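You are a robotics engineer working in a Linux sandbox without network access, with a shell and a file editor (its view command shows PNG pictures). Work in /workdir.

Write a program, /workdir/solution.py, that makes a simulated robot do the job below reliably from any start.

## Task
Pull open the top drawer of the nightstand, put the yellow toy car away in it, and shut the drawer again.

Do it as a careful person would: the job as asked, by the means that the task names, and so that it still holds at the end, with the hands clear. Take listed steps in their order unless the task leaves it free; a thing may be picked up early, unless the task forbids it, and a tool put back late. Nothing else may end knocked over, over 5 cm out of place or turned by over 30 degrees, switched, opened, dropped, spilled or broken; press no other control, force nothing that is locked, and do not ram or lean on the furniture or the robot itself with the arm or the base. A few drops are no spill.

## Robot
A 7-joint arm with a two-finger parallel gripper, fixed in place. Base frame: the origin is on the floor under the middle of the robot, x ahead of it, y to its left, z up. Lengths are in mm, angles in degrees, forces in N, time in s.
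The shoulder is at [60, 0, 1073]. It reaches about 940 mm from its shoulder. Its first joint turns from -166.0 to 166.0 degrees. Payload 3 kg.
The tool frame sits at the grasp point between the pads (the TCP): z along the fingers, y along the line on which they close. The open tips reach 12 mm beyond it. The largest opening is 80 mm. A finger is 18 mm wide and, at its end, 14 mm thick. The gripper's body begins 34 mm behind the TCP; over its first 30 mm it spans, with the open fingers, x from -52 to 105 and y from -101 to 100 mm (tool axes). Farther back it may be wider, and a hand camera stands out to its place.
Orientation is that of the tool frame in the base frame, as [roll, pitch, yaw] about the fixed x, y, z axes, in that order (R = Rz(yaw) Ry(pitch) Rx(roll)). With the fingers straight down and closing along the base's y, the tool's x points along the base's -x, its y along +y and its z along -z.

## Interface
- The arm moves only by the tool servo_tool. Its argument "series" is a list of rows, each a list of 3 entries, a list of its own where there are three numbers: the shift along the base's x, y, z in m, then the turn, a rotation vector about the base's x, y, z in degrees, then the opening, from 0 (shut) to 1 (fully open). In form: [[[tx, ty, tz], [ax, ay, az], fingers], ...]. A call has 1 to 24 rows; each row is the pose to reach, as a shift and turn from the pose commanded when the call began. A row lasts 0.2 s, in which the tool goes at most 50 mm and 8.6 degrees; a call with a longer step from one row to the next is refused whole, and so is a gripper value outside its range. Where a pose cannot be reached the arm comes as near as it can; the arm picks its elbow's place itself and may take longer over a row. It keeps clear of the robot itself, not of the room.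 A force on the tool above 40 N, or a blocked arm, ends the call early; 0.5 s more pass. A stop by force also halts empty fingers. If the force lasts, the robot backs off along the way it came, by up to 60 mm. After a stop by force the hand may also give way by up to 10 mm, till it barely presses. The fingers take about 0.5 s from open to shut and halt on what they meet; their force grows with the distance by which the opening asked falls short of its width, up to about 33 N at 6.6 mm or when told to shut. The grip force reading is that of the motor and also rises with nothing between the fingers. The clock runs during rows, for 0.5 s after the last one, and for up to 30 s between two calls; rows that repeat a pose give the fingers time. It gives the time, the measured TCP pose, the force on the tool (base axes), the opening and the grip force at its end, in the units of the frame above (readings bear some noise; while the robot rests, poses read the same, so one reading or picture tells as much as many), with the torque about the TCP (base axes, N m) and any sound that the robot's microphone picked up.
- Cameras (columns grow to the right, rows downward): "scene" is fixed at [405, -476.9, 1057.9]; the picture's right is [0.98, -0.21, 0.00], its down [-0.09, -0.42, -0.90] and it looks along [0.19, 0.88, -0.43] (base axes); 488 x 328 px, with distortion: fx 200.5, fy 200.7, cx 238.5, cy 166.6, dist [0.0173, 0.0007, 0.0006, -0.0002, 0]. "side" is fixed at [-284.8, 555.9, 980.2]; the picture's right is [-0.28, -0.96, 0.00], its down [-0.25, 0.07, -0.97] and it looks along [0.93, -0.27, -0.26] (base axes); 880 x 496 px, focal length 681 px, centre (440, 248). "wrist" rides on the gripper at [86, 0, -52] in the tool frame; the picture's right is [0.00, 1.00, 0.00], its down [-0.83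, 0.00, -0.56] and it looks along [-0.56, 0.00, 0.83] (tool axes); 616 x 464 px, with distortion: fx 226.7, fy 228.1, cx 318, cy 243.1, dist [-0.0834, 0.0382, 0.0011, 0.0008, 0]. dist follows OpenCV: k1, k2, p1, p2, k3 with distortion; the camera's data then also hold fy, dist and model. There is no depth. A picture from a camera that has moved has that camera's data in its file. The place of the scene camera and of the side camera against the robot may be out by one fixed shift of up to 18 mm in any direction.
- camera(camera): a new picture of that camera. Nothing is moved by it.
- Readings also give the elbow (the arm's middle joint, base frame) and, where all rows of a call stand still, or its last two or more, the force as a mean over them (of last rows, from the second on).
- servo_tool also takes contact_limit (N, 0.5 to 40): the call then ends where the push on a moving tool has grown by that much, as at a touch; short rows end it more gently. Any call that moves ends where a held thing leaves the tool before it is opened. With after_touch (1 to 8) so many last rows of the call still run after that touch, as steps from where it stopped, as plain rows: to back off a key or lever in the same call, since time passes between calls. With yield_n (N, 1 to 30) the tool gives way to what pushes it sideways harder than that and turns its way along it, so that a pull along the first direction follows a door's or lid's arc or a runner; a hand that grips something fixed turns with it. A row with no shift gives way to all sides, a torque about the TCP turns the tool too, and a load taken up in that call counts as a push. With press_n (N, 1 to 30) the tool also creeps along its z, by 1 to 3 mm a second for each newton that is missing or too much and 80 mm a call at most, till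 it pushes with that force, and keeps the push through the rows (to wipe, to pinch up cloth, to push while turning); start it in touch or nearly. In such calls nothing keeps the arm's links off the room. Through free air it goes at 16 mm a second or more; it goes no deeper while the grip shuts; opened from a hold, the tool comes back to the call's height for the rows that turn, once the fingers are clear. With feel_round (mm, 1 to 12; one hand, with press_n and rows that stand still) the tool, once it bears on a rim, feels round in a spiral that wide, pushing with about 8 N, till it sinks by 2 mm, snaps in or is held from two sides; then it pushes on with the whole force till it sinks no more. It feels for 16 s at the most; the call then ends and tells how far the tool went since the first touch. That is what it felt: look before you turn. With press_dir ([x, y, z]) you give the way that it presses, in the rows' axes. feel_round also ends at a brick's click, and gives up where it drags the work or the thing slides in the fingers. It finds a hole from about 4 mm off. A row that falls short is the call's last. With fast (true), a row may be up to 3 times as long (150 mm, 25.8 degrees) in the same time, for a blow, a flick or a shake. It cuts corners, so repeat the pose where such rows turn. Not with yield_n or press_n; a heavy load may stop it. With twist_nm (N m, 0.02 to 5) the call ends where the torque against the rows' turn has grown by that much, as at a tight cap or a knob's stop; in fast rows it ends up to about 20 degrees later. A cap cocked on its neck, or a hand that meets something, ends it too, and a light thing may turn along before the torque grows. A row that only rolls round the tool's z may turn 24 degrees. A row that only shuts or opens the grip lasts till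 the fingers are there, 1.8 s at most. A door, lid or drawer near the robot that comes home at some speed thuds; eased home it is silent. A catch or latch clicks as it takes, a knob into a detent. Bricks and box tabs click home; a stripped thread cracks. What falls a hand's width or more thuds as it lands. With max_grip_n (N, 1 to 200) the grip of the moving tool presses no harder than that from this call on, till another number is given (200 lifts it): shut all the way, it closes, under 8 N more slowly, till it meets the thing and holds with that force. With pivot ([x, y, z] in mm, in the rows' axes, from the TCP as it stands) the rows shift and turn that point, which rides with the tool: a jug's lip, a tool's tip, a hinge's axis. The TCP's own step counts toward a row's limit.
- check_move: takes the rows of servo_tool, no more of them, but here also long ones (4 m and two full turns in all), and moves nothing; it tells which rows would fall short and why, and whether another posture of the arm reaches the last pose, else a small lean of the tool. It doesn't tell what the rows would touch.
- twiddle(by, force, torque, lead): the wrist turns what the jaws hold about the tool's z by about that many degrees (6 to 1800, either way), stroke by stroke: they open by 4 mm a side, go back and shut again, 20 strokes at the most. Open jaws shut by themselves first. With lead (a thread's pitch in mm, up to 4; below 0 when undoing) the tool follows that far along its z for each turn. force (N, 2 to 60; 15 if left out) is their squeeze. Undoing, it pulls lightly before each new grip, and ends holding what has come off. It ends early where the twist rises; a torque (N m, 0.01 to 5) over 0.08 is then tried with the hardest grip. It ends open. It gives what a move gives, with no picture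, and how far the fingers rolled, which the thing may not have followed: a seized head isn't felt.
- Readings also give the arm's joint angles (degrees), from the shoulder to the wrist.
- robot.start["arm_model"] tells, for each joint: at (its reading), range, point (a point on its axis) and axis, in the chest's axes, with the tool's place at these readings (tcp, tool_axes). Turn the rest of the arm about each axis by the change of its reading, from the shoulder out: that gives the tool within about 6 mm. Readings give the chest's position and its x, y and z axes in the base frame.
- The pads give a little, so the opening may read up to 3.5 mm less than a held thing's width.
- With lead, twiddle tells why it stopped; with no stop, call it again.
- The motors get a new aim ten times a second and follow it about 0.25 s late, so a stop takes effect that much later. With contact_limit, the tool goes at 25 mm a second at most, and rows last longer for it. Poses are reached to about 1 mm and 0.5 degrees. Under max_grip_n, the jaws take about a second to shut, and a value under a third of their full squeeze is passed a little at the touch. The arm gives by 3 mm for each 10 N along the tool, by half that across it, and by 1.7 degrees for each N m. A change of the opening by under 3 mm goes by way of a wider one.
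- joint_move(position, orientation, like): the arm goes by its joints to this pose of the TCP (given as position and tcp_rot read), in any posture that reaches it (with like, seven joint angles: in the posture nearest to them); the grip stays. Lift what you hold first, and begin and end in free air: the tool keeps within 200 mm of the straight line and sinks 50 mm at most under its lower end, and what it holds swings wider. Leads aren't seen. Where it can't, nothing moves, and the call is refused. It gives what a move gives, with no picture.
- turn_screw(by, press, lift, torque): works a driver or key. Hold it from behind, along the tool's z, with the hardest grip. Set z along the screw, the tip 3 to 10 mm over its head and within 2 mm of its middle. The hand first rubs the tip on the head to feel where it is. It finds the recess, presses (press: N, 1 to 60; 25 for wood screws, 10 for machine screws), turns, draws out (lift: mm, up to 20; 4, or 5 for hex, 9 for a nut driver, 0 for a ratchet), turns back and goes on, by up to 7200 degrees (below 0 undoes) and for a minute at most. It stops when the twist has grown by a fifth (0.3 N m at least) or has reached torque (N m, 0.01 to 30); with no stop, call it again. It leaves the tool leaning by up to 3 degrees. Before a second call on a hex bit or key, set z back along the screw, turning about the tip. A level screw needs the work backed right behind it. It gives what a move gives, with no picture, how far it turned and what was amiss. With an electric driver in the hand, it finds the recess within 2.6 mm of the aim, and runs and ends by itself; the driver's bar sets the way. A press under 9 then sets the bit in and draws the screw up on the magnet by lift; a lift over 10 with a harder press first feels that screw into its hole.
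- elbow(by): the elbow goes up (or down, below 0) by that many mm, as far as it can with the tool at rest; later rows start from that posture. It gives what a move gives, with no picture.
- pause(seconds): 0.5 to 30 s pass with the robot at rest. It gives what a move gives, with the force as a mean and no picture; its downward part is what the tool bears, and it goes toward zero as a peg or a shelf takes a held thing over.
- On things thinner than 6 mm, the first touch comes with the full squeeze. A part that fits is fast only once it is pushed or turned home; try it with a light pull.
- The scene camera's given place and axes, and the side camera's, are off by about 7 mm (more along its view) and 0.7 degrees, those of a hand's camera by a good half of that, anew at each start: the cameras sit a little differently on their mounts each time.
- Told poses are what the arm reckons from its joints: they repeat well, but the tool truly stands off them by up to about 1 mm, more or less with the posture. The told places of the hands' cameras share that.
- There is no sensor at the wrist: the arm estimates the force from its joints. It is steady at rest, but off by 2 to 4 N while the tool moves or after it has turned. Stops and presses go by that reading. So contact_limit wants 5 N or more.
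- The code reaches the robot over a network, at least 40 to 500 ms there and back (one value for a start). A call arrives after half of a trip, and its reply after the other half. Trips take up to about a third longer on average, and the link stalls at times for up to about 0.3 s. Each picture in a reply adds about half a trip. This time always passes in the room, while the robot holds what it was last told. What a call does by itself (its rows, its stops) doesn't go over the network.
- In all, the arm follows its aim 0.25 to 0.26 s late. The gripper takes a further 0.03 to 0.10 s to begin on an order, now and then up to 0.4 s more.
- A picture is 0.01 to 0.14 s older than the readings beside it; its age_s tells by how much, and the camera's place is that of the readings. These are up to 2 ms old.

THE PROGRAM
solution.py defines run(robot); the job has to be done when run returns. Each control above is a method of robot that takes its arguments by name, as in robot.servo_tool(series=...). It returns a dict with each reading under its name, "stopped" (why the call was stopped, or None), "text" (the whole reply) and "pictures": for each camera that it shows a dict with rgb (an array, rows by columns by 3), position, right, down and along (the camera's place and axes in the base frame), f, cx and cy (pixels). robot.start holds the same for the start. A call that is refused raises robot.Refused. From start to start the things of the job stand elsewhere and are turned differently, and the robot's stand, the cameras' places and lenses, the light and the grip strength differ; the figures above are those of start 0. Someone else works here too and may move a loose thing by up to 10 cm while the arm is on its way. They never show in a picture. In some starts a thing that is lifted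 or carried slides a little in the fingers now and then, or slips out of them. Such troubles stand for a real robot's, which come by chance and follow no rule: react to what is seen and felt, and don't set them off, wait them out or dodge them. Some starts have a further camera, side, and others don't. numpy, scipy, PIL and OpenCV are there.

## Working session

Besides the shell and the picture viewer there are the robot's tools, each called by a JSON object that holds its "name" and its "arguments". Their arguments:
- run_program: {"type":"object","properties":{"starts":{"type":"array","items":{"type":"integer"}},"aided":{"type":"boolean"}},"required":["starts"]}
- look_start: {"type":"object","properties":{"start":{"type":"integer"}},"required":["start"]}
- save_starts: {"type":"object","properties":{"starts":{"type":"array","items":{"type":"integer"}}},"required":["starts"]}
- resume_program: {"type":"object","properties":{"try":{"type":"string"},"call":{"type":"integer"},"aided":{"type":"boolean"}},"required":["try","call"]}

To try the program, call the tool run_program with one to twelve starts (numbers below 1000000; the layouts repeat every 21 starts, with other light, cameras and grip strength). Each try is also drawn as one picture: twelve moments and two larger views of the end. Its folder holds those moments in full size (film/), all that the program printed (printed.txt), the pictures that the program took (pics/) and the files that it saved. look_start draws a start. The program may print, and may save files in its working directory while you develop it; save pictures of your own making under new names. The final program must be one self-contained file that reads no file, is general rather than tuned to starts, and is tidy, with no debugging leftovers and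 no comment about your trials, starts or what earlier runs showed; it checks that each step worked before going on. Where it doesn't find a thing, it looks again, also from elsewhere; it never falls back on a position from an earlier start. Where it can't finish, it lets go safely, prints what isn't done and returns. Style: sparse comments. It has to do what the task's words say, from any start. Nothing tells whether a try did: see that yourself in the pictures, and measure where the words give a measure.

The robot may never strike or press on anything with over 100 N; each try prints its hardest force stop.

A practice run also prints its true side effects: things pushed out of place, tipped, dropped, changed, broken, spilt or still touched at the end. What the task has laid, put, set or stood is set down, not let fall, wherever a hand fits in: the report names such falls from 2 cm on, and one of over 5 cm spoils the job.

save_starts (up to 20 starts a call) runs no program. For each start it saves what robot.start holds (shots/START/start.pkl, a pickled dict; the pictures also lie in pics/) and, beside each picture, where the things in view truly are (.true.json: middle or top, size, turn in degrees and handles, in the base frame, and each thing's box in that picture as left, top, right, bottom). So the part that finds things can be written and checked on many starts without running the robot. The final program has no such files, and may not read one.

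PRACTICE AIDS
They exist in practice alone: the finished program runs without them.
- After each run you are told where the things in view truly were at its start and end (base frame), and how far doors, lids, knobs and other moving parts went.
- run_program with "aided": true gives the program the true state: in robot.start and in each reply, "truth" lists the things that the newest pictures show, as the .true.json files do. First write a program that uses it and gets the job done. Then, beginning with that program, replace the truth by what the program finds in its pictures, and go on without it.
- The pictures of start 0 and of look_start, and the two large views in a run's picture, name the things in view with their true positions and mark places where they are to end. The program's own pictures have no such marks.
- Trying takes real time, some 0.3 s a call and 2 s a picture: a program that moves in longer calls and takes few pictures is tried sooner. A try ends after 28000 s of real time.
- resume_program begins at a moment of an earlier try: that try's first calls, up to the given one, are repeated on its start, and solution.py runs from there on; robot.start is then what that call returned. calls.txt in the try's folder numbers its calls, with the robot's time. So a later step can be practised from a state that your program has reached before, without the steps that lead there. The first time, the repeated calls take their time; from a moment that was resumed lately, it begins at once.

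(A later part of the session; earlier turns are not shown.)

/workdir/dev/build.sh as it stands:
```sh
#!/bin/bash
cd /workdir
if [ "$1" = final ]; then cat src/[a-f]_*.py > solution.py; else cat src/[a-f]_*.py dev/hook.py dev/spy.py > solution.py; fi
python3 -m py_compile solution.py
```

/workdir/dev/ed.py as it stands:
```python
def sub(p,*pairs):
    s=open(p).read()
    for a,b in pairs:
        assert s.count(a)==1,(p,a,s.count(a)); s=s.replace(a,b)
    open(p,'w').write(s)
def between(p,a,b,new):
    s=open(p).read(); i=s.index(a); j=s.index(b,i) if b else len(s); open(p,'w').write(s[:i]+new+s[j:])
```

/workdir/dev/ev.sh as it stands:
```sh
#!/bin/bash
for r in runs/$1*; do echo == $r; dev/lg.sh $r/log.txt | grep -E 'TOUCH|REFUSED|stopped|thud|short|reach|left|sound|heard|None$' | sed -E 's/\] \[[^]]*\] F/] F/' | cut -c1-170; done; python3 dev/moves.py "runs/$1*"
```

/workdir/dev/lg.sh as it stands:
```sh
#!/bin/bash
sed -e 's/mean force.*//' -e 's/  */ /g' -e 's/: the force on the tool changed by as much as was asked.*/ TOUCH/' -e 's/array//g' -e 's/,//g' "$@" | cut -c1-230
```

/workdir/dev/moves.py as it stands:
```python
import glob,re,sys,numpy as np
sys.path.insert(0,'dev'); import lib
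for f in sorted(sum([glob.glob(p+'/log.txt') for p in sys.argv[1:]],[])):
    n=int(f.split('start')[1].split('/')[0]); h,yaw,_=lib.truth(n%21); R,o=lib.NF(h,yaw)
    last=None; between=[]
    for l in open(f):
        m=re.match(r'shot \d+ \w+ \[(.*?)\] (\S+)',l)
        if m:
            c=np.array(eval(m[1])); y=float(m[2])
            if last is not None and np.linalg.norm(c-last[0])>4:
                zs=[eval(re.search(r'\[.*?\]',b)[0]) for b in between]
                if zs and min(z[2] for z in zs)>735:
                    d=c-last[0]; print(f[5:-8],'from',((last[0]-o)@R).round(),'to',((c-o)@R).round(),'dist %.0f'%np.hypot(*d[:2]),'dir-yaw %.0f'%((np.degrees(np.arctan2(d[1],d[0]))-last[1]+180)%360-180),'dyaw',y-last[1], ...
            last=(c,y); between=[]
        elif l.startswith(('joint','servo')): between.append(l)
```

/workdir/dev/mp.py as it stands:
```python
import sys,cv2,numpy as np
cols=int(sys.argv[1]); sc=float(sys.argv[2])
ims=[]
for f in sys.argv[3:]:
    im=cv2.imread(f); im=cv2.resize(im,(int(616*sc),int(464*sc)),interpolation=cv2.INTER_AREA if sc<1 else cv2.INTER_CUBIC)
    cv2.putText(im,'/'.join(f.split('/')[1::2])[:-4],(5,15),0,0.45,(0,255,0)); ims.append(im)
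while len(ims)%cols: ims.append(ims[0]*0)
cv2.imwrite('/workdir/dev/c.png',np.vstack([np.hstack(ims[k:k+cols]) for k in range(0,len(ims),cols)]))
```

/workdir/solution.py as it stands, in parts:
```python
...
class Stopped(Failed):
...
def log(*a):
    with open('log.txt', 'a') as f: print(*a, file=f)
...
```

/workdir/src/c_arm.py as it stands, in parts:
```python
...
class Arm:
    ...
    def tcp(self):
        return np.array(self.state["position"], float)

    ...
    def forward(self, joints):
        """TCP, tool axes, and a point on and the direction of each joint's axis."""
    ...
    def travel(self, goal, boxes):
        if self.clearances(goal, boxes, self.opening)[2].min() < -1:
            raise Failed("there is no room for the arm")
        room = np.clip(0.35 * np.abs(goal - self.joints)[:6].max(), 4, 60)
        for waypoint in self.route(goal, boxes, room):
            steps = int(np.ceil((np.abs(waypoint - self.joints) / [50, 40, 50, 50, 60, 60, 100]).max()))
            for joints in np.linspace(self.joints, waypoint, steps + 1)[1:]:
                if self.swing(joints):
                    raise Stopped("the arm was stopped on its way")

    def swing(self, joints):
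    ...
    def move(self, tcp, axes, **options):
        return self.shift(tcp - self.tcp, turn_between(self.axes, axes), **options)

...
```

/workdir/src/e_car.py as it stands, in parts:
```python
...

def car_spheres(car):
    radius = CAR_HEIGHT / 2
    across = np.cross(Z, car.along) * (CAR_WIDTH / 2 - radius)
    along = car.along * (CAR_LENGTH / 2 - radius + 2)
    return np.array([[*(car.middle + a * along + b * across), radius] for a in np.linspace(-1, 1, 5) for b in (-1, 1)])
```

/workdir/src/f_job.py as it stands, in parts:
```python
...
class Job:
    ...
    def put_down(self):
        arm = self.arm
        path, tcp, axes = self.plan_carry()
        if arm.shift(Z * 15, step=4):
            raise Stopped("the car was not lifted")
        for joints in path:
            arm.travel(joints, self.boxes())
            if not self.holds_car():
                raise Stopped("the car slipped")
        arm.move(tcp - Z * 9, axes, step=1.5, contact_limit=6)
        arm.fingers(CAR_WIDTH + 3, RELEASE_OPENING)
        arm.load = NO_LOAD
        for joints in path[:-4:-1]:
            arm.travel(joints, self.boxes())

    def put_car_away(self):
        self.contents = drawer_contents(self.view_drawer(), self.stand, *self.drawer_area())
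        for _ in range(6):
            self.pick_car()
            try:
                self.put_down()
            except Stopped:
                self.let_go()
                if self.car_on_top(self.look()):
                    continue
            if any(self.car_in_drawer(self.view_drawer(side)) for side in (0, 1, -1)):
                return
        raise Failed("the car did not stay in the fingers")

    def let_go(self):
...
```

```bash
cd /workdir && dev/build.sh final && wc solution.py && python3 - <<'EOF'
import ast,re
s=open('/workdir/solution.py').read(); t=ast.parse(s)
names=set()
for n in ast.walk(t):
    if isinstance(n,(ast.FunctionDef,ast.ClassDef)): names.add(n.name)
    if isinstance(n,ast.Name) and isinstance(n.ctx,ast.Store): names.add(n.id)
print([n for n in names if len(re.findall(r'\b'+n+r'\b',s))<2])
print([(i+1,len(l)) for i,l in enumerate(s.split('\n')) if len(l)>120])
EOF
grep -n '#' solution.py; sed -n '/def reach_for/,/def plan_carry/p' solution.py
```

```text
  957  5318 45174 solution.py
[]
[(301, 122), (637, 126), (802, 122), (855, 122), (878, 123)]
24:FINGER_ROW = 295  # the hand fills the wrist picture below this row
63:# ---------------------------------------------------------------- room and clearances
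78:KEEP_OUT = {  # the nightstand and its surroundings, in its frame
164:# back along the forearm from the wrist, sideways along the sixth axis, radius
168:# ---------------------------------------------------------------- arm
300:            # the same way for the tool, with the elbow left to the robot
329:# ---------------------------------------------------------------- cameras
360:# ---------------------------------------------------------------- finding the nightstand
400:        score *= SEARCH_U - eye_u > 80 + 0.25 * np.abs(SEARCH_V[:, None] - eye_v)  # not seen edge-on
498:# ---------------------------------------------------------------- finding the car and room for it
562:# ---------------------------------------------------------------- the job
566:REACH_SEEDS = ((15, 0, -200), (-15, 30, -175), (0, 0, -140), (-15, -20, -90), (0, 0, 95))  # joints 3, 5 and 7
567:PRESS_SPOTS = ((0, 10), (20, 3), (30, 0))  # roof, axle and end, along and above the car's middle
696:            # back to a known state: the open fingertips push the drawer in
    def reach_for(self, residual, car):
        """The best posture, preferring the present one, and its worst shortfall."""
        azimuth = heading(car.middle - self.arm.shoulder)
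        near = self.arm.solve(residual, [self.arm.joints])
        other = self.arm.solve(residual, [[azimuth - swivel / 2, 74, swivel, 55, twist, 28, roll]
                                          for swivel, twist, roll in REACH_SEEDS])
        joints = near[0] if near[1] < other[1] + 0.5 else other[0]
        return joints, np.abs(residual(joints)).max()

    def plan_grasp(self, car):
        """A posture with the pads at the car's sides."""
        arm, boxes, across = self.arm, self.boxes(), np.cross(Z, car.along)

        def residual(joints):
            tcp, axes, clear = arm.clearances(joints, boxes, CAR_OPENING)
            off = tcp + axes @ [-4 * axes[2, 0], 0, 6] - car.middle
            return np.r_[asin(axes[:, 1] @ car.along) * 0.3, asin(axes[2, 1]) * 0.4, (asin(axes[2, 0]) - 14) * 0.09,
                         off @ car.along * 0.25, off @ across, off[2], beyond(0, clear) * 4,
                         beyond(38, joints[3]) * 0.3, arm.strain(joints)]
        return self.reach_for(residual, car)

    def plan_press(self, car, to_beat):
        """A posture with one fingertip on the car, and a shift to where it is easier to grasp."""
        arm = self.arm
        toward = car.along * np.sign((arm.shoulder - car.middle) @ car.along)

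        def with_finger(side):
            def residual(joints):
                tcp, axes, clear = arm.clearances(joints, boxes, MAX_OPENING)
                miss = fingertip(tcp, axes, side) - car.middle - toward * offset - Z * height
                return np.r_[miss, asin(axes[2, 1]) * 0.15, (asin(axes[2, 0]) - 20) * 0.07,
                             beyond(3, clear) * 2, beyond(40, joints[3]) * 0.4, arm.strain(joints)]
            return self.reach_for(residual, car)

        for offset, height in PRESS_SPOTS:
            boxes = np.vstack([self.boxes(), shifted(self.boxes(), -toward * min(offset * 2, 40))])
            for joints, shortfall in sorted(map(with_finger, (-1, 1)), key=lambda plan: plan[1]):
                if shortfall < 4:
                    slide, difficulty = self.plan_slide(car, *arm.forward(joints)[:2], lengthwise=offset > 0)
                    if difficulty < to_beat:
                        return Press(joints, slide)
        return None

    def plan_slide(self, car, tcp, axes, lengthwise):
        """The best shift that keeps off the edges and the things around, and how hard a grasp then is."""
        body, hand, things = car_spheres(car), HAND + HAND_SPREAD * MAX_OPENING, self.boxes()[1:]
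        centres, radii = np.vstack([body[:, :3], hand[:, :3] @ axes.T + tcp]), np.r_[body[:, 3], hand[:, 3]]
        wheels = car.middle + (body[[0, 1, -2, -1], :3] - car.middle) * 0.8

        def room(shift):
            u, v, _ = self.stand.to_local(wheels + shift).T
            return np.r_[box_distances(centres + shift, things).min(1) - radii - 3,
                         u.min() - TOP_FRONT - 22, TOP_HALF - np.abs(v).max() - 16]

        def gain(shift):
            return np.linalg.norm(car.middle - self.arm.shoulder) - np.linalg.norm(car.middle + shift - self.arm.shoulder)

        needed = np.minimum(room(np.zeros(3)), 0) - 0.5
        angles = np.r_[-12:13:3, 168:193:3] if lengthwise else range(0, 360, 3)
        shifts = [rot(Z, angle) @ car.along * length for angle in angles for length in (15, 30, 45, 60)]
        choice = []
        for shift in sorted(shifts, key=gain, reverse=True):
            unlike = all(np.linalg.norm(shift - other) > 22 for other in choice)
            if unlike and gain(shift) > -5 and all((room(shift * k / 4) >= needed).all() for k in range(1, 5)):
                choice.append(shift)
        rated = [(s, self.plan_grasp(Car(car.middle + s, car.along))[1] - 0.04 * gain(s)) for s in choice[:5]]
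        return min(rated, key=lambda plan: plan[1], default=(None, np.inf))

    def draw_nearer(self, tcp, axes, slide):
        """Slide the car toward the arm under a fingertip."""
        arm = self.arm
        if not arm.move(tcp + Z * 14, axes, step=5, contact_limit=10):
            if arm.move(tcp - Z * 5, axes, step=1, contact_limit=5):
                arm.shift(-Z * 1.5)
                arm.shift(slide, step=3)
        arm.shift(Z * 8, step=2)
        arm.shift(Z * (HOVER - 8) - axes[:, 0] * 20)

    def grasp(self, car, tcp, axes):
        arm = self.arm
        if not arm.move(tcp + Z * 24, axes, step=5, contact_limit=10):
            arm.move(tcp, axes, step=3, contact_limit=8)
        if np.linalg.norm(arm.tcp - tcp) < 3:
            arm.grip(CAR_WIDTH)
            if self.holds_car():
                arm.load = car_spheres(car)
                arm.load[:, :3] = (arm.load[:, :3] - arm.tcp) @ arm.axes
                return True
            arm.fingers(CAR_OPENING)
        arm.move(tcp + Z * HOVER, axes)
        return False

    def holds_car(self):
        return self.arm.opening == 0 and 10 < self.arm.width < CAR_WIDTH + 6

    def pick_car(self):
        arm, car = self.arm, self.find_car()
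        for attempt in range(14):
            joints, shortfall = self.plan_grasp(car)
            press = self.plan_press(car, shortfall) if shortfall > min(1.9 + 0.4 * attempt, 3.5) else None
            if press:
                joints = press.joints
            elif shortfall > 5:
                raise Failed("the car is out of reach")
            tcp, axes = arm.forward(joints)[:2]
            arm.fingers(MAX_OPENING if press else CAR_OPENING)
            arm.travel(arm.posture(tcp + Z * HOVER - axes[:, 0] * 20, axes, self.boxes(), joints, room=8), self.boxes())
            seen = self.car_on_top(self.look())
            if seen and np.linalg.norm(seen.middle - car.middle) < 3 + attempt / 3 and abs(seen.along @ car.along) > 0.99:
                tcp = tcp + seen.middle - car.middle
                if press:
                    self.draw_nearer(tcp, axes, press.slide + car.middle - seen.middle)
                elif self.grasp(seen, tcp, axes):
                    return
                seen = self.car_on_top(self.look())
            car = seen or self.find_car()
        raise Failed("the car could not be picked up")

    def plan_carry(self):
```

```bash
cd /workdir && python3 - <<'EOF'
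import glob,re
out=[]
for f in sorted(glob.glob('runs/0[12]*/log.txt')):
    z=None
    for l in open(f):
        if 'plan_carry' in l: z=float(re.findall(r'-?\d+\.\d*',l)[2])
        if z and 'stopped in row' in l:
            out.append(round(float(re.findall(r'-?\d+\.\d*',l)[3])-z,1)); z=None
print(sorted(out))
EOF
sed -n '301p;637p' solution.py
```

```text
[-2.2, -2.2, -2.2, -2.1, -2.0, -2.0, -1.9, -1.8, -1.5, -1.4, -1.2, -1.2, -1.0, -1.0, -0.9, -0.8, -0.7, -0.2, 0.4, 0.6, 0.9, 1.4, 1.6, 2.1, 2.2, 3.4, 3.6, 5.1, 25.7, 26.3, 31.9, 33.6, 36.9, 215.8]
            return any(self.move(*self.forward(q)[:2], contact_limit=20) for q in np.linspace(self.joints, joints, 6)[1:])
        seeds = [[azimuth - side * 15, 85, 0, 70, side * 145, 55, roll, azimuth - side * 25, 78, 0, 115, side * 135, 85, roll]
```

```bash
cd /workdir && python3 - <<'EOF'
import glob,re
for f in sorted(glob.glob('runs/0[12]*/log.txt')):
    z=None; L=open(f).read().split('\n')
    for k,l in enumerate(L):
        if 'plan_carry' in l: z=float(re.findall(r'-?\d+\.\d*',l)[2])
        if z and l.startswith('servo') and float(re.findall(r'-?\d+\.\d*',l)[3])<560:
            d=round(float(re.findall(r'-?\d+\.\d*',l)[3])-z,1)
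            if abs(d)>3 or 'stopped' not in l: print(f,d,re.sub(r'\] \[[^]]*\] F','] F',l)[:100])
            z=None
EOF
```

```text
runs/015_start46/log.txt -2.7 servo 194.3 [643.9, 22.6, 507.6] F [0.9, -1.2, -2.6] w 26.7 31.0 
runs/016_start63/log.txt -1.1 servo 129.1 [490.4, 490.3, 507.5] F [-2.8, -0.1, 2.7] w 26.6 38.7 
runs/016_start67/log.txt -2.5 servo 107.4 [647.0, 133.3, 513.2] F [-0.1, -2.4, 2.6] w 26.9 25.2 
runs/016_start76/log.txt -2.9 servo 94.8 [643.0, 133.6, 512.1] F [1.4, -0.3, -0.6] w 26.8 34.8 
runs/016_start81/log.txt -1.9 servo 108.2 [643.7, 111.7, 507.8] F [-0.5, 0.8, 4.5] w 26.7 40.5 
runs/016_start82/log.txt -1.6 servo 120.1 [524.1, 457.6, 503.0] F [0.7, -1.5, 2.5] w 27.0 20.0 
runs/017_start73/log.txt -1.2 servo 88.0 [644.2, -10.1, 504.8] F [1.9, 1.5, 3.6] w 26.8 26.5 
runs/017_start86/log.txt -0.8 servo 111.8 [695.1, 52.8, 510.4] F [0.1, -0.7, 5.1] w 26.7 23.7 
runs/017_start89/log.txt -1.0 servo 92.5 [424.7, -486.8, 504.3] F [-0.4, 1.3, 4.8] w 26.6 39.3 
runs/017_start90/log.txt -2.4 servo 103.0 [650.2, 260.0, 510.5] F [1.2, 1.3, -0.3] w 26.8 25.0 
runs/017_start95/log.txt -1.7 servo 128.8 [690.4, 9.6, 501.7] F [-0.8, -2.2, 4.5] w 26.6 45.6 
runs/017_start98/log.txt -2.5 servo 113.2 [429.0, -552.7, 508.2] F [0.9, -1.0, 3.4] w 26.8 38.8 
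runs/019_start122/log.txt 3.6 servo 310.7 [642.6, 54.5, 507.2] F [-1.2, 0.9, -0.2] w 26.5 30.8 stopped in row 18: the force on the
runs/021_start138/log.txt 3.4 servo 147.9 [624.7, 141.6, 508.2] F [1.8, -1.0, 1.2] w 26.4 38.4 stopped in row 19: the force on the
runs/021_start146/log.txt 5.1 servo 100.3 [464.0, 590.4, 515.6] F [0.2, -0.8, 0.3] w 26.5 27.8 stopped in row 16: the force on the
```

```bash
cd /workdir && cat > /tmp/e.py <<'EOF'
import sys; sys.path.insert(0,'dev')
from ed import *
sub('src/c_arm.py',
('''            return any(self.move(*self.forward(q)[:2], contact_limit=20) for q in np.linspace(self.joints, joints, 6)[1:])
''','''            way = np.linspace(self.joints, joints, 6)[1:]
            return any(self.move(*self.forward(q)[:2], contact_limit=20) for q in way)
'''))
sub('src/f_job.py',
('''        seeds = [[azimuth - side * 15, 85, 0, 70, side * 145, 55, roll, azimuth - side * 25, 78, 0, 115, side * 135, 85, roll]
                 for side in (-1, 1) for roll in (-90, 90)]
''','''        seeds = [[azimuth - side * 15, 85, 0, 70, side * 145, 55, roll,
                  azimuth - side * 25, 78, 0, 115, side * 135, 85, roll] for side in (-1, 1) for roll in (-90, 90)]
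'''),
('''            return np.linalg.norm(car.middle - self.arm.shoulder) - np.linalg.norm(car.middle + shift - self.arm.shoulder)
''','''            reach = car.middle - self.arm.shoulder
            return np.linalg.norm(reach) - np.linalg.norm(reach + shift)
'''),
('''            if seen and np.linalg.norm(seen.middle - car.middle) < 3 + attempt / 3 and abs(seen.along @ car.along) > 0.99:
''','''            if seen and same_place(seen, car, 3 + attempt / 3):
'''),
('''        arm.move(tcp - Z * 9, axes, step=1.5, contact_limit=6)
''','''        for limit in (6, 8):
            arm.move(tcp - Z * 9, axes, step=1.5, contact_limit=limit)
            if arm.tcp[2] < tcp[2] + 8:
                break
'''))
sub('src/e_car.py',
('''def car_spheres(car):''','''def same_place(car, other, tolerance):
    return np.linalg.norm(car.middle - other.middle) < tolerance and abs(car.along @ other.along) > 0.99


def car_spheres(car):'''))
EOF
python3 /tmp/e.py && dev/build.sh && OMP_NUM_THREADS=1 python3 dev/fake.py 9
```

```text
9  press r 876 roll -1 | drag>[  97. -214.] cl 4#2 | grasp pitch 68 q [  0.  85.   0.  37.  23.  47. 109.] c 0.7 | place [-64. -17. 508.] az -44 tilt 10 q [  10.   72.   -3.  103.   -2.   -5. -170.] calls 71 18s
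```

{"name": "run_program", "arguments": {"starts": [147,150,156,158,159,161,164,162]}}

```text
start 147: the program ran to its end; ended at 187 s after 84 calls; force stops 0; side effects: none; picture: runs/023_start147/film.png
truly, at the start (base frame, mm): top nightstand drawer middle [669.0, 628.0, 523.0], slid to -0.0 (shut 0.0, open 250.0); toy car middle [814.0, 414.0, 703.0], turned -114.0 degrees; front wheel middle [680.0, 576.0, 821.0], turned to -0.0 degrees (shut 0.0, open 360.0); toy car middle [677.0, 597.0, 826.0], turned -83.0 degrees; front wheel middle [671.0, 525.0, 742.0], turned to 0.0 degrees (shut 0.0, open 360.0); rear wheel middle [674.0, 618.0, 821.0], turned to -0.0 degrees (shut 0.0, open 360.0); toy car middle [691.0, 519.0, 747.0], turned 163.0 degrees; rear wheel middle [711.0, 513.0, 742.0], turned to 0.0 degrees (shut 0.0, open 360.0); wooden lid middle [705.0, 659.0, 806.0], turned -20.0 degrees; baseball cap middle [560.0, 764.0, 799.0], turned -110.0 degrees
truly, at the end (base frame, mm): top nightstand drawer middle [669.0, 628.0, 523.0], slid to -0.0 (shut 0.0, open 250.0); toy car middle [663.0, 660.0, 498.0], turned -92.0 degrees; front wheel middle [662.0, 639.0, 492.0], turned to 356.5 degrees (shut 0.0, open 360.0); front wheel middle [671.0, 525.0, 742.0], turned to 0.0 degrees (shut 0.0, open 360.0); toy car middle [691.0, 519.0, 747.0], turned 163.0 degrees; rear wheel middle [664.0, 681.0, 492.0], turned to 336.5 degrees (shut 0.0, open 360.0); rear wheel middle [711.0, 513.0, 742.0], turned to 0.0 degrees (shut 0.0, open 360.0); middle nightstand drawer middle [669.0, 628.0, 337.0], slid to 0.0 (shut 0.0, open 250.0); big book middle [715.0, 628.0, 713.0], turned -20.0 degrees; front wheel middle [680.0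, 576.0, 821.0], turned to -0.0 degrees (shut 0.0, open 360.0); toy car middle [677.0, 597.0, 826.0], turned -83.0 degrees; wooden box middle [705.0, 659.0, 768.0], turned -20.0 degrees; wooden lid middle [705.0, 659.0, 806.0], turned -20.0 degrees; baseball cap middle [560.0, 764.0, 799.0], turned -110.0 degrees
truly, parts that move: top nightstand drawer slides from 0 (shut) to 250 (open) mm: -0 at the start, -0 to 243.8 on the way, -0 at the end; front wheel turns from 0 (shut) to 360 (open) degrees: -0 at the start, -0 to -0 on the way, -0 at the end; front wheel turns from 0 (shut) to 360 (open) degrees: 0 at the start, 0 to 0 on the way, 0 at the end; rear wheel turns from 0 (shut) to 360 (open) degrees: -0 at the start, -0 to -0 on the way, -0 at the end; rear wheel turns from 0 (shut) to 360 (open) degrees: 0 at the start, 0 to 0 on the way, 0 at the end; rear wheel turns from 0 (shut) to 360 (open) degrees: 0 at the start, 0 to 329.2 on the way, 328.8 at the end; front wheel turns from 0 (shut) to 360 (open) degrees: 0 at the start, 0 to 0 on the way, 0 at the end; rear wheel turns from 0 (shut) to 360 (open) degrees: 0 at the start, 0 to 0 on the way, 0 at the end

start 150: the program ran to its end; ended at 150 s after 68 calls; force stops 0; side effects: none; picture: runs/023_start150/film.png
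truly, at the start (base frame, mm): top nightstand drawer middle [668.0, 699.0, 523.0], slid to -0.0 (shut 0.0, open 250.0); toy car middle [795.0, 456.0, 703.0], turned -149.0 degrees
truly, at the end (base frame, mm): top nightstand drawer middle [668.0, 699.0, 523.0], slid to 0.0 (shut 0.0, open 250.0); toy car middle [652.0, 745.0, 498.0], turned -103.0 degrees; front wheel middle [671.0, 596.0, 742.0], turned to 0.0 degrees (shut 0.0, open 360.0); front wheel middle [647.0, 725.0, 492.0], turned to 100.0 degrees (shut 0.0, open 360.0); toy car middle [691.0, 590.0, 747.0], turned 163.0 degrees; rear wheel middle [711.0, 584.0, 742.0], turned to 0.0 degrees (shut 0.0, open 360.0); rear wheel middle [656.0, 766.0, 492.0], turned to -65.1 degrees (shut 0.0, open 360.0); big book middle [715.0, 699.0, 713.0], turned -20.0 degrees; middle nightstand drawer middle [668.0, 699.0, 337.0], slid to 0.0 (shut 0.0, open 250.0); front wheel middle [679.0, 647.0, 821.0], turned to -0.0 degrees (shut 0.0, open 360.0); toy car middle [677.0, 668.0, 826.0], turned -83.0 degrees; rear wheel middle [674.0, 689.0, 821.0], turned to -0.0 degrees (shut 0.0, open 360.0); wooden box middle [705.0, 730.0, 768.0], turned -20.0 degrees; wooden lid middle [705.0, 730.0, 806.0], turned -20.0 degrees; baseball cap middle [560.0, 835.0, 799.0], turned -110.0 degrees
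truly, parts that move: top nightstand drawer slides from 0 (shut) to 250 (open) mm: -0 at the start, -0 to 245 on the way, 0 at the end; front wheel turns from 0 (shut) to 360 (open) degrees: -0 at the start, -0 to -0 on the way, -0 at the end; front wheel turns from 0 (shut) to 360 (open) degrees: 0 at the start, 0 to 0 on the way, 0 at the end; rear wheel turns from 0 (shut) to 360 (open) degrees: -0 at the start, -0 to -0 on the way, -0 at the end; rear wheel turns from 0 (shut) to 360 (open) degrees: 0 at the start, 0 to 0 on the way, 0 at the end; front wheel turns from 0 (shut) to 360 (open) degrees: 0 at the start, 0 to 0 on the way, 0 at the end; rear wheel turns from 0 (shut) to 360 (open) degrees: 0 at the start, 0 to 0 on the way, 0 at the end; middle nightstand drawer slides from 0 (shut) to 250 (open) mm: 0 at the start, 0 to 0 on the way, 0 at the end

start 156: the program ran to its end; ended at 256 s after 104 calls; force stops 0; side effects: none; picture: runs/023_start156/film.png
truly, at the start (base frame, mm): top nightstand drawer middle [775.0, 239.0, 523.0], slid to -0.0 (shut 0.0, open 250.0); toy car middle [933.0, 72.0, 703.0], turned 57.0 degrees; front wheel middle [786.0, 187.0, 821.0], turned to -0.0 degrees (shut 0.0, open 360.0); toy car middle [783.0, 208.0, 826.0], turned -83.0 degrees; front wheel middle [777.0, 137.0, 742.0], turned to 0.0 degrees (shut 0.0, open 360.0); rear wheel middle [780.0, 229.0, 821.0], turned to -0.0 degrees (shut 0.0, open 360.0); baseball cap middle [666.0, 375.0, 799.0], turned -110.0 degrees; toy car middle [797.0, 131.0, 747.0], turned 163.0 degrees; rear wheel middle [817.0, 125.0, 742.0], turned to 0.0 degrees (shut 0.0, open 360.0); wooden lid middle [811.0, 270.0, 806.0], turned -20.0 degrees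; wooden box middle [811.0, 270.0, 768.0], turned -20.0 degrees; big book middle [821.0, 239.0, 713.0], turned -20.0 degrees
truly, at the end (base frame, mm): top nightstand drawer middle [775.0, 239.0, 523.0], slid to -0.0 (shut 0.0, open 250.0); toy car middle [750.0, 307.0, 498.0], turned 82.0 degrees; front wheel middle [777.0, 137.0, 742.0], turned to 0.0 degrees (shut 0.0, open 360.0); rear wheel middle [747.0, 286.0, 492.0], turned to -639.9 degrees (shut 0.0, open 360.0); toy car middle [797.0, 131.0, 747.0], turned 163.0 degrees; rear wheel middle [817.0, 125.0, 742.0], turned to 0.0 degrees (shut 0.0, open 360.0); front wheel middle [752.0, 328.0, 492.0], turned to -73.6 degrees (shut 0.0, open 360.0); middle nightstand drawer middle [775.0, 239.0, 337.0], slid to 0.0 (shut 0.0, open 250.0); big book middle [821.0, 239.0, 713.0], turned -20.0 degrees; front wheel middle [786.0, 187.0, 821.0], turned to -0.0 degrees (shut 0.0, open 360.0); toy car middle [783.0, 208.0, 826.0], turned -83.0 degrees; wooden box middle [811.0, 270.0, 768.0], turned -20.0 degrees; rear wheel middle [780.0, 229.0, 821.0], turned to -0.0 degrees (shut 0.0, open 360.0); wooden lid middle [811.0, 270.0, 806.0], turned -20.0 degrees; baseball cap middle [666.0, 375.0, 799.0], turned -110.0 degrees
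truly, parts that move: top nightstand drawer slides from 0 (shut) to 250 (open) mm: -0 at the start, -0 to 244.7 on the way, -0 at the end; front wheel turns from 0 (shut) to 360 (open) degrees: -0 at the start, -0 to -0 on the way, -0 at the end; front wheel turns from 0 (shut) to 360 (open) degrees: 0 at the start, 0 to 0 on the way, 0 at the end; rear wheel turns from 0 (shut) to 360 (open) degrees: -0 at the start, -0 to -0 on the way, -0 at the end; rear wheel turns from 0 (shut) to 360 (open) degrees: 0 at the start, 0 to 0 on the way, 0 at the end; rear wheel turns from 0 (shut) to 360 (open) degrees: 0 at the start, -0.8 to 0 on the way, -0.8 at the end; front wheel turns from 0 (shut) to 360 (open) degrees: 0 at the start, -0.8 to 2.6 on the way, -0.8 at the end; middle nightstand drawer slides from 0 (shut) to 250 (open) mm: 0 at the start, 0 to 0 on the way, 0 at the end

start 158: the program ran to its end; ended at 184 s after 79 calls; force stops 0; side effects: none; picture: runs/023_start158/film.png
truly, at the start (base frame, mm): top nightstand drawer middle [917.0, 21.0, 523.0], slid to -0.0 (shut 0.0, open 250.0); toy car middle [889.0, -228.0, 703.0], turned -171.0 degrees; front wheel middle [846.0, -53.0, 742.0], turned to 0.0 degrees (shut 0.0, open 360.0); toy car middle [856.0, -72.0, 747.0], turned 118.0 degrees; rear wheel middle [866.0, -90.0, 742.0], turned to 0.0 degrees (shut 0.0, open 360.0); front wheel middle [888.0, -23.0, 821.0], turned to -0.0 degrees (shut 0.0, open 360.0)
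truly, at the end (base frame, mm): top nightstand drawer middle [916.0, 21.0, 523.0], slid to 0.2 (shut 0.0, open 250.0); toy car middle [935.0, 7.0, 498.0], turned 137.0 degrees; front wheel middle [920.0, 22.0, 492.0], turned to 523.6 degrees (shut 0.0, open 360.0); front wheel middle [846.0, -53.0, 742.0], turned to 0.0 degrees (shut 0.0, open 360.0); toy car middle [856.0, -72.0, 747.0], turned 118.0 degrees; middle nightstand drawer middle [917.0, 21.0, 337.0], slid to 0.0 (shut 0.0, open 250.0); big book middle [949.0, -12.0, 713.0], turned -65.0 degrees; front wheel middle [888.0, -23.0, 821.0], turned to -0.0 degrees (shut 0.0, open 360.0); toy car middle [901.0, -7.0, 826.0], turned -128.0 degrees; wooden box middle [964.0, 18.0, 768.0], turned -65.0 degrees; rear wheel middle [914.0, 10.0, 821.0], turned to -0.0 degrees (shut 0.0, open 360.0); wooden lid middle [964.0, 18.0, 806.0], turned -65.0 degrees; baseball cap middle [936.0, 194.0, 799.0], turned -155.0 degrees
truly, parts that move: top nightstand drawer slides from 0 (shut) to 250 (open) mm: -0 at the start, -0 to 243.9 on the way, 0.2 at the end; front wheel turns from 0 (shut) to 360 (open) degrees: 0 at the start, 0 to 0 on the way, 0 at the end; rear wheel turns from 0 (shut) to 360 (open) degrees: 0 at the start, 0 to 513.9 on the way, -0 at the end; front wheel turns from 0 (shut) to 360 (open) degrees: -0 at the start, -0 to -0 on the way, -0 at the end; front wheel turns from 0 (shut) to 360 (open) degrees: -0 at the start, -0 to 518.6 on the way, 518.6 at the end; front wheel turns from 0 (shut) to 360 (open) degrees: 0 at the start, 0 to 0 on the way, 0 at the end; rear wheel turns from 0 (shut) to 360 (open) degrees: 0 at the start, 0 to 0 on the way, 0 at the end; rear wheel turns from 0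 (shut) to 360 (open) degrees: -0 at the start, -0 to -0 on the way, -0 at the end

start 159: the program ran to its end; ended at 206 s after 97 calls; force stops 0; side effects: none; picture: runs/023_start159/film.png
truly, at the start (base frame, mm): top nightstand drawer middle [775.0, 310.0, 523.0], slid to -0.0 (shut 0.0, open 250.0); toy car middle [926.0, 122.0, 703.0], turned 91.0 degrees
truly, at the end (base frame, mm): top nightstand drawer middle [775.0, 310.0, 523.0], slid to -0.0 (shut 0.0, open 250.0); toy car middle [799.0, 319.0, 498.0], turned 2.0 degrees; front wheel middle [777.0, 208.0, 742.0], turned to 0.0 degrees (shut 0.0, open 360.0); toy car middle [797.0, 201.0, 747.0], turned 163.0 degrees; rear wheel middle [817.0, 195.0, 742.0], turned to 0.0 degrees (shut 0.0, open 360.0); middle nightstand drawer middle [775.0, 310.0, 337.0], slid to 0.0 (shut 0.0, open 250.0); big book middle [821.0, 310.0, 713.0], turned -20.0 degrees; toy car middle [783.0, 279.0, 826.0], turned -83.0 degrees; wooden box middle [811.0, 341.0, 768.0], turned -20.0 degrees; wooden lid middle [811.0, 341.0, 806.0], turned -20.0 degrees; baseball cap middle [666.0, 446.0, 799.0], turned -110.0 degrees
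truly, parts that move: top nightstand drawer slides from 0 (shut) to 250 (open) mm: -0 at the start, -0 to 243.8 on the way, -0 at the end; front wheel turns from 0 (shut) to 360 (open) degrees: 0 at the start, -79 to 0 on the way, 0 at the end; rear wheel turns from 0 (shut) to 360 (open) degrees: 0 at the start, -125.1 to 0 on the way, 0 at the end; front wheel turns from 0 (shut) to 360 (open) degrees: -0 at the start, -0 to -0 on the way, -0 at the end; front wheel turns from 0 (shut) to 360 (open) degrees: 0 at the start, 0 to 0 on the way, 0 at the end; rear wheel turns from 0 (shut) to 360 (open) degrees: -0 at the start, -0 to -0 on the way, -0 at the end; rear wheel turns from 0 (shut) to 360 (open) degrees: 0 at the start, 0 to 0 on the way, 0 at the end; front wheel turns from 0 (shut) to 360 (open) degrees: 0 at the start, 0 to 0 on the way, 0 at the end

start 161: the program ran to its end; ended at 193 s after 78 calls; force stops 0; side effects: none; picture: runs/023_start161/film.png
truly, at the start (base frame, mm): top nightstand drawer middle [628.0, -669.0, 523.0], slid to -0.0 (shut 0.0, open 250.0); toy car middle [423.0, -789.0, 703.0], turned 143.0 degrees; star cushion middle [-259.0, -739.0, 755.0]
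truly, at the end (base frame, mm): top nightstand drawer middle [628.0, -669.0, 523.0], slid to -0.0 (shut 0.0, open 250.0); front wheel middle [525.0, -671.0, 742.0], turned to 0.0 degrees (shut 0.0, open 360.0); toy car middle [519.0, -691.0, 747.0], turned 73.0 degrees; rear wheel middle [513.0, -711.0, 742.0], turned to 0.0 degrees (shut 0.0, open 360.0); middle nightstand drawer middle [628.0, -669.0, 337.0], slid to 0.0 (shut 0.0, open 250.0); big book middle [628.0, -715.0, 713.0], turned -110.0 degrees; front wheel middle [576.0, -680.0, 821.0], turned to -0.0 degrees (shut 0.0, open 360.0); toy car middle [597.0, -677.0, 826.0], turned -173.0 degrees; wooden box middle [659.0, -705.0, 768.0], turned -110.0 degrees; wooden lid middle [659.0, -705.0, 806.0], turned -110.0 degrees; baseball cap middle [764.0, -560.0, 799.0], turned 160.0 degrees
truly, parts that move: top nightstand drawer slides from 0 (shut) to 250 (open) mm: -0 at the start, -0 to 243.8 on the way, -0 at the end; front wheel turns from 0 (shut) to 360 (open) degrees: -0 at the start, -0 to -0 on the way, -0 at the end; front wheel turns from 0 (shut) to 360 (open) degrees: 0 at the start, 0 to 0 on the way, 0 at the end; rear wheel turns from 0 (shut) to 360 (open) degrees: 0 at the start, 0 to 310.6 on the way, 0 at the end; rear wheel turns from 0 (shut) to 360 (open) degrees: 0 at the start, 0 to 0 on the way, 0 at the end; rear wheel turns from 0 (shut) to 360 (open) degrees: 0 at the start, -6 to 0 on the way, -6 at the end; front wheel turns from 0 (shut) to 360 (open) degrees: 0 at the start, 0 to 0 on the way, 0 at the end; middle nightstand drawer slides from 0 (shut) to 250 (open) mm: 0 at the start, 0 to 0 on the way, 0 at the end

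start 164: the program ran to its end; ended at 201 s after 81 calls; force stops 0; side effects: none; picture: runs/023_start164/film.png
truly, at the start (base frame, mm): top nightstand drawer middle [867.0, 71.0, 523.0], slid to -0.0 (shut 0.0, open 250.0); toy car middle [917.0, -174.0, 703.0], turned -119.0 degrees
truly, at the end (base frame, mm): top nightstand drawer middle [867.0, 71.0, 523.0], slid to -0.0 (shut 0.0, open 250.0); toy car middle [887.0, 59.0, 498.0], turned 136.0 degrees; front wheel middle [872.0, 73.0, 492.0], turned to 357.7 degrees (shut 0.0, open 360.0); front wheel middle [796.0, -3.0, 742.0], turned to 0.0 degrees (shut 0.0, open 360.0); toy car middle [806.0, -22.0, 747.0], turned 118.0 degrees; rear wheel middle [902.0, 44.0, 492.0], turned to 280.5 degrees (shut 0.0, open 360.0); rear wheel middle [816.0, -40.0, 742.0], turned to 0.0 degrees (shut 0.0, open 360.0); middle nightstand drawer middle [867.0, 71.0, 337.0], slid to 0.0 (shut 0.0, open 250.0); big book middle [899.0, 38.0, 713.0], turned -65.0 degrees; front wheel middle [838.0, 27.0, 821.0], turned to -0.0 degrees (shut 0.0, open 360.0); toy car middle [851.0, 43.0, 826.0], turned -128.0 degrees; wooden box middle [914.0, 67.0, 768.0], turned -65.0 degrees; wooden lid middle [914.0, 67.0, 806.0], turned -65.0 degrees; baseball cap middle [886.0, 244.0, 799.0], turned -155.0 degrees
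truly, parts that move: top nightstand drawer slides from 0 (shut) to 250 (open) mm: -0 at the start, -0 to 244.1 on the way, -0 at the end; front wheel turns from 0 (shut) to 360 (open) degrees: -0 at the start, -0 to -0 on the way, -0 at the end; front wheel turns from 0 (shut) to 360 (open) degrees: 0 at the start, 0 to 0 on the way, 0 at the end; rear wheel turns from 0 (shut) to 360 (open) degrees: 0 at the start, 0 to 278.5 on the way, 278 at the end; rear wheel turns from 0 (shut) to 360 (open) degrees: 0 at the start, 0 to 0 on the way, 0 at the end; front wheel turns from 0 (shut) to 360 (open) degrees: 0 at the start, 0 to 0 on the way, 0 at the end; rear wheel turns from 0 (shut) to 360 (open) degrees: 0 at the start, 0 to 0 on the way, 0 at the end; middle nightstand drawer slides from 0 (shut) to 250 (open) mm: 0 at the start, 0 to 0 on the way, 0 at the end

start 162: the program ran to its end; ended at 150 s after 67 calls; force stops 0; side effects: none; picture: runs/023_start162/film.png
truly, at the start (base frame, mm): top nightstand drawer middle [967.0, -29.0, 523.0], slid to -0.0 (shut 0.0, open 250.0); toy car middle [852.0, -272.0, 703.0], turned 164.0 degrees; front wheel middle [896.0, -103.0, 742.0], turned to 0.0 degrees (shut 0.0, open 360.0); front wheel middle [938.0, -73.0, 821.0], turned to -0.0 degrees (shut 0.0, open 360.0); toy car middle [906.0, -122.0, 747.0], turned 118.0 degrees; toy car middle [951.0, -57.0, 826.0], turned -128.0 degrees; rear wheel middle [916.0, -140.0, 742.0], turned to 0.0 degrees (shut 0.0, open 360.0); rear wheel middle [964.0, -40.0, 821.0], turned to -0.0 degrees (shut 0.0, open 360.0); front wheel middle [832.0, -266.0, 697.0], turned to 0.0 degrees (shut 0.0, open 360.0)
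truly, at the end (base frame, mm): top nightstand drawer middle [967.0, -29.0, 523.0], slid to -0.0 (shut 0.0, open 250.0); toy car middle [986.0, -47.0, 498.0], turned 136.0 degrees; front wheel middle [971.0, -33.0, 492.0], turned to 34.1 degrees (shut 0.0, open 360.0); front wheel middle [896.0, -103.0, 742.0], turned to 0.0 degrees (shut 0.0, open 360.0); toy car middle [906.0, -122.0, 747.0], turned 118.0 degrees; rear wheel middle [1001.0, -62.0, 492.0], turned to -18.8 degrees (shut 0.0, open 360.0); middle nightstand drawer middle [967.0, -29.0, 337.0], slid to 0.0 (shut 0.0, open 250.0); big book middle [999.0, -62.0, 713.0], turned -65.0 degrees; front wheel middle [938.0, -73.0, 821.0], turned to -0.0 degrees (shut 0.0, open 360.0); toy car middle [951.0, -57.0, 826.0], turned -128.0 degrees; wooden box middle [1014.0, -33.0, 768.0], turned -65.0 degrees; rear wheel middle [964.0, -40.0, 821.0], turned to -0.0 degrees (shut 0.0, open 360.0); wooden lid middle [1014.0, -33.0, 806.0], turned -65.0 degrees; baseball cap middle [986.0, 144.0, 799.0], turned -155.0 degrees
truly, parts that move: top nightstand drawer slides from 0 (shut) to 250 (open) mm: -0 at the start, -0 to 243.9 on the way, -0 at the end; front wheel turns from 0 (shut) to 360 (open) degrees: 0 at the start, 0 to 0 on the way, 0 at the end; front wheel turns from 0 (shut) to 360 (open) degrees: -0 at the start, -0 to -0 on the way, -0 at the end; rear wheel turns from 0 (shut) to 360 (open) degrees: 0 at the start, 0 to 0 on the way, 0 at the end; rear wheel turns from 0 (shut) to 360 (open) degrees: -0 at the start, -0 to -0 on the way, -0 at the end; front wheel turns from 0 (shut) to 360 (open) degrees: 0 at the start, 0 to 0 on the way, -0 at the end; rear wheel turns from 0 (shut) to 360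 (open) degrees: -0 at the start, -28.2 to -0 on the way, -18.8 at the end; rear wheel turns from 0 (shut) to 360 (open) degrees: 0 at the start, -0.1 to 0 on the way, -0.1 at the end
```

```bash
cd /workdir && dev/ev.sh 023 2>&1 | cut -c1-130; for s in 156 161; do echo == $s; dev/lg.sh runs/023_start$s/log.txt | grep '^##' | cut -c1-130 | tail -n +3; done; ls runs/023_start161/pics | grep png | tail -3;  python3 dev/mp.py 2 1 $(ls runs/023_start161/pics/*.png | tail -1) $(ls runs/023_start156/pics/*.png | tail -1)
```

```text
== runs/023_start147
servo 84.1 [806.8 369.7 724.8] F [0.9 0.1 1.7] w 80.1 0.0 stopped in row 18 TOUCH
servo 136.8 [490.7 492.0 506.3] F [-1.0 1.0 -0.6] w 26.6 37.5 stopped in row 23 TOUCH
== runs/023_start150
servo 103.5 [475.5 576.3 518.0] F [0.1 2.0 -0.1] w 26.6 27.5 stopped in row 18 TOUCH
servo 145.2 [567.9 570.8 543.7] F [-0.7 -1.9 2.5] w 10.4 27.4 stopped in row 6 TOUCH
== runs/023_start156
servo 95.4 [913.9 28.9 725.9] F [2.0 2.9 1.2] w 80.0 0.1 stopped in row 16 TOUCH
joint 131.8 [883.8 30.9 738.5] F [-1.8 1.1 -0.1] w 0.0 27.5 stopped: the held thing left the tool; the commanded pose is now the m
servo 202.5 [580.3 123.6 512.2] F [1.6 0.5 2.3] w 19.8 34.1 stopped in row 23 TOUCH
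== runs/023_start158
servo 89.4 [855.9 -255.4 724.7] F [0.6 -1.0 -0.3] w 79.9 0.2 stopped in row 20 TOUCH
servo 132.1 [692.2 7.1 502.4] F [-1.9 0.3 -3.3] w 27.1 24.2 stopped in row 22 TOUCH
== runs/023_start159
servo 86.7 [905.5 80.5 724.5] F [-0.1 0.9 1.3] w 80.0 0.0 stopped in row 20 TOUCH
servo 112.1 [843.5 58.0 724.8] F [-1.2 -0.1 1.1] w 80.0 0.0 stopped in row 18 TOUCH
servo 161.3 [622.2 147.1 503.6] F [-0.1 -2.9 -0.7] w 26.5 33.5 stopped in row 21 TOUCH
servo 196.1 [661.6 197.8 541.0] F [1.4 -3.4 0.0] w 10.1 34.4 heard: thud
== runs/023_start161
servo 93.9 [381.3 -782.9 725.0] F [-2.0 -2.3 1.3] w 80.0 0.1 stopped in row 17 TOUCH
servo 137.5 [457.3 -525.0 509.2] F [1.1 -0.5 -2.1] w 26.5 37.9 stopped in row 19 TOUCH
servo 181.0 [515.8 -557.3 541.5] F [-3.8 -1.9 0.3] w 10.0 37.7 heard: thud
== runs/023_start162
servo 100.6 [744.3 -49.2 510.0] F [-0.5 -1.3 2.0] w 26.5 36.7 stopped in row 18 TOUCH
== runs/023_start164
servo 144.2 [643.0 58.9 507.5] F [1.2 1.2 0.9] w 26.6 32.7 stopped in row 19 TOUCH
== 156
## car_on_top (([ 154.6 -231.5 701. ]) -166)
## plan_grasp (([-7. 90. 19. 35. 34. 34. 86.]) 9.5)
## plan_grasp (([ -1. 85. 3. 37. 22. 47. 107.]) 0.8)
## plan_grasp (([-5. 86. 8. 39. 31. 40. 97.]) 1.8)
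## plan_grasp (([ -6. 83. 13. 45. 17. 36. 104.]) 6.6)
## plan_grasp (([-6. 90. 12. 34. 42. 33. 90.]) 3.3)
## plan_grasp (([-6. 84. 13. 45. 34. 27. 93.]) 8.7)
## plan_press (([ 5. 85. -5. 40. -19. 30. -134.]) ([915.5 26.7 724. ]) ([-57.6 16.7 0. ]))
## car_on_top (([ 154.5 -228.7 701. ]) -169)
## car_on_top (([ 96.  -214.5 701. ]) -169)
## plan_grasp (([ -0. 84. 2. 38. 21. 47. 111.]) 0.6)
## car_on_top (([ 94.9 -215.2 701. ]) -168)
## plan_carry (([-62.7 -9.8 507.2]) ([624.  73.4 507.2]) [[-131.0 -5.0 508.0 88.0 24.0 22.0 90.0] [9.0 -6.0 502.0 110.0 16.0 16.0 
## car_on_top (([ 114.9 -222.1 701. ]) -171)
## car_on_top (([ 107.6 -223.7 701. ]) -170)
## plan_grasp (([-3. 81. 5. 47. 39. 35. 95.]) 1.8)
## car_on_top (([ 107.8 -223.4 701. ]) -171)
## plan_carry (([-58.2 56.9 516.4]) ([580.1 123.9 516.4]) [[-131.0 -5.0 508.0 88.0 24.0 22.0 90.0] [9.0 -6.0 502.0 110.0 16.0 16.0
## car_in_drawer (([-55.  62.3 496. ]) -143)
## leave_handle 0
== 161
## car_on_top (([ 100.4 -229.7 701. ]) 188)
## plan_grasp (([-71. 91. 15. 35. 32. 19. 113.]) 2.7)
## plan_grasp (([ -74. 86. 22. 38. -19. 45. -205.]) 0.9)
## plan_grasp (([ -78. 89. 29. 38. -24. 38. -207.]) 1.1)
## plan_grasp (([-63. 83. -13. 45. 52. 33. 114.]) 1.6)
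## plan_grasp (([-62. 88. -9. 38. 53. 29. 114.]) 2.1)
## plan_grasp (([-70. 89. 7. 36. 38. 24. 113.]) 2.4)
## plan_press (([ -66. 83. -1. 40. -23. 37. -127.]) ([ 379.8 -781.9 724.2]) ([-38.8 22.8 0. ]))
## car_on_top (([ 100.9 -229.3 701. ]) 191)
## car_on_top (([ 61.3 -206.6 701. ]) 191)
## plan_grasp (([ -76. 86. 26. 39. -23. 45. -206.]) 1.0)
## car_on_top (([ 58.8 -207.6 701. ]) 187)
## plan_carry (([-65.  -20.1 505. ]) ([ 456.5 -524.8 505. ]) [[-132.0 -2.0 508.0 87.0 23.0 22.0 90.0] [7.0 -2.0 502.0 110.0 16.0 1
## car_in_drawer (([-64.2 -19.4 496. ]) 136)
## leave_handle 0.6799719833868592
047_wrist.png
051_wrist.png
076_wrist.png
```

View /workdir/dev/c.png

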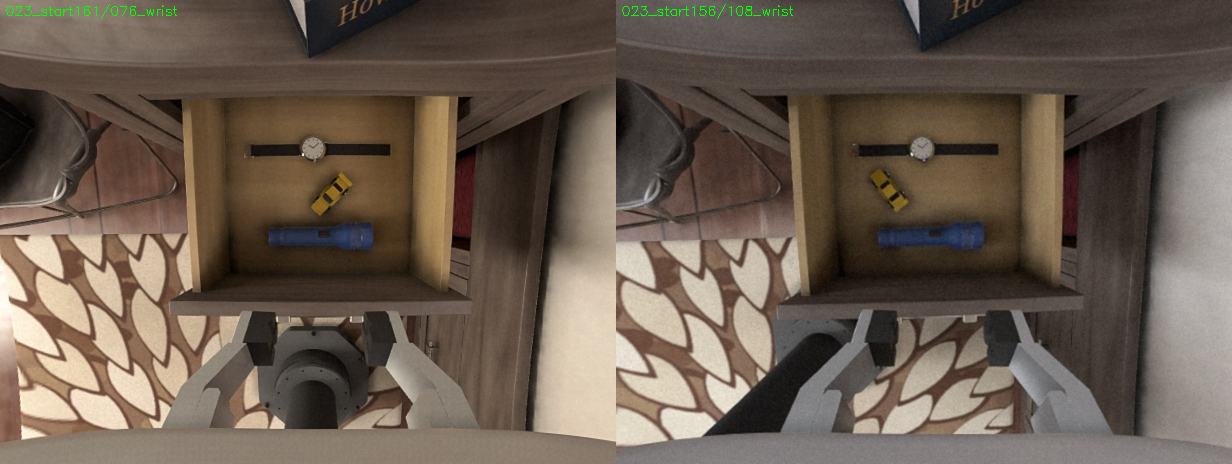

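```bash
cd /workdir && cat > /tmp/e.py <<'EOF'
import sys; sys.path.insert(0,'dev')
from ed import *
sub('src/c_arm.py',
('''                if self.swing(joints):
                    raise Stopped("the arm was stopped on its way")
''','''                why = self.swing(joints)
                if why:
                    raise Stopped(why)
'''),
('''            return any(self.move(*self.forward(q)[:2], contact_limit=20) for q in way)
''','''            return next(filter(None, (self.move(*self.forward(q)[:2], contact_limit=20) for q in way)), None)
'''))
sub('src/f_job.py',
('''            except Stopped:
                self.let_go()
''','''            except Stopped as trouble:
                print(f"Looking for the car again: {trouble}.")
                self.let_go()
'''))
EOF
python3 /tmp/e.py && dev/build.sh final && OMP_NUM_THREADS=1 python3 dev/fake.py 5 && grep -nE "open\(|pickle|truth|import " solution.py; md5sum solution.py
```

```text
5  grasp pitch 75 q [-66.  83.  -0.  38. -18.  57. -92.] c 0.5 | place [-64. -13. 505.] az -44 tilt 5 q [ -45.   75.   -7.   93.    5.    4. -142.] calls 61 14s
6:from collections import namedtuple
8:import cv2
9:import numpy as np
10:from scipy import ndimage
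11:from scipy.optimize import least_squares
12:from scipy.spatial.transform import Rotation
db44fea31d89292b7f68c6625562d465  solution.py
```

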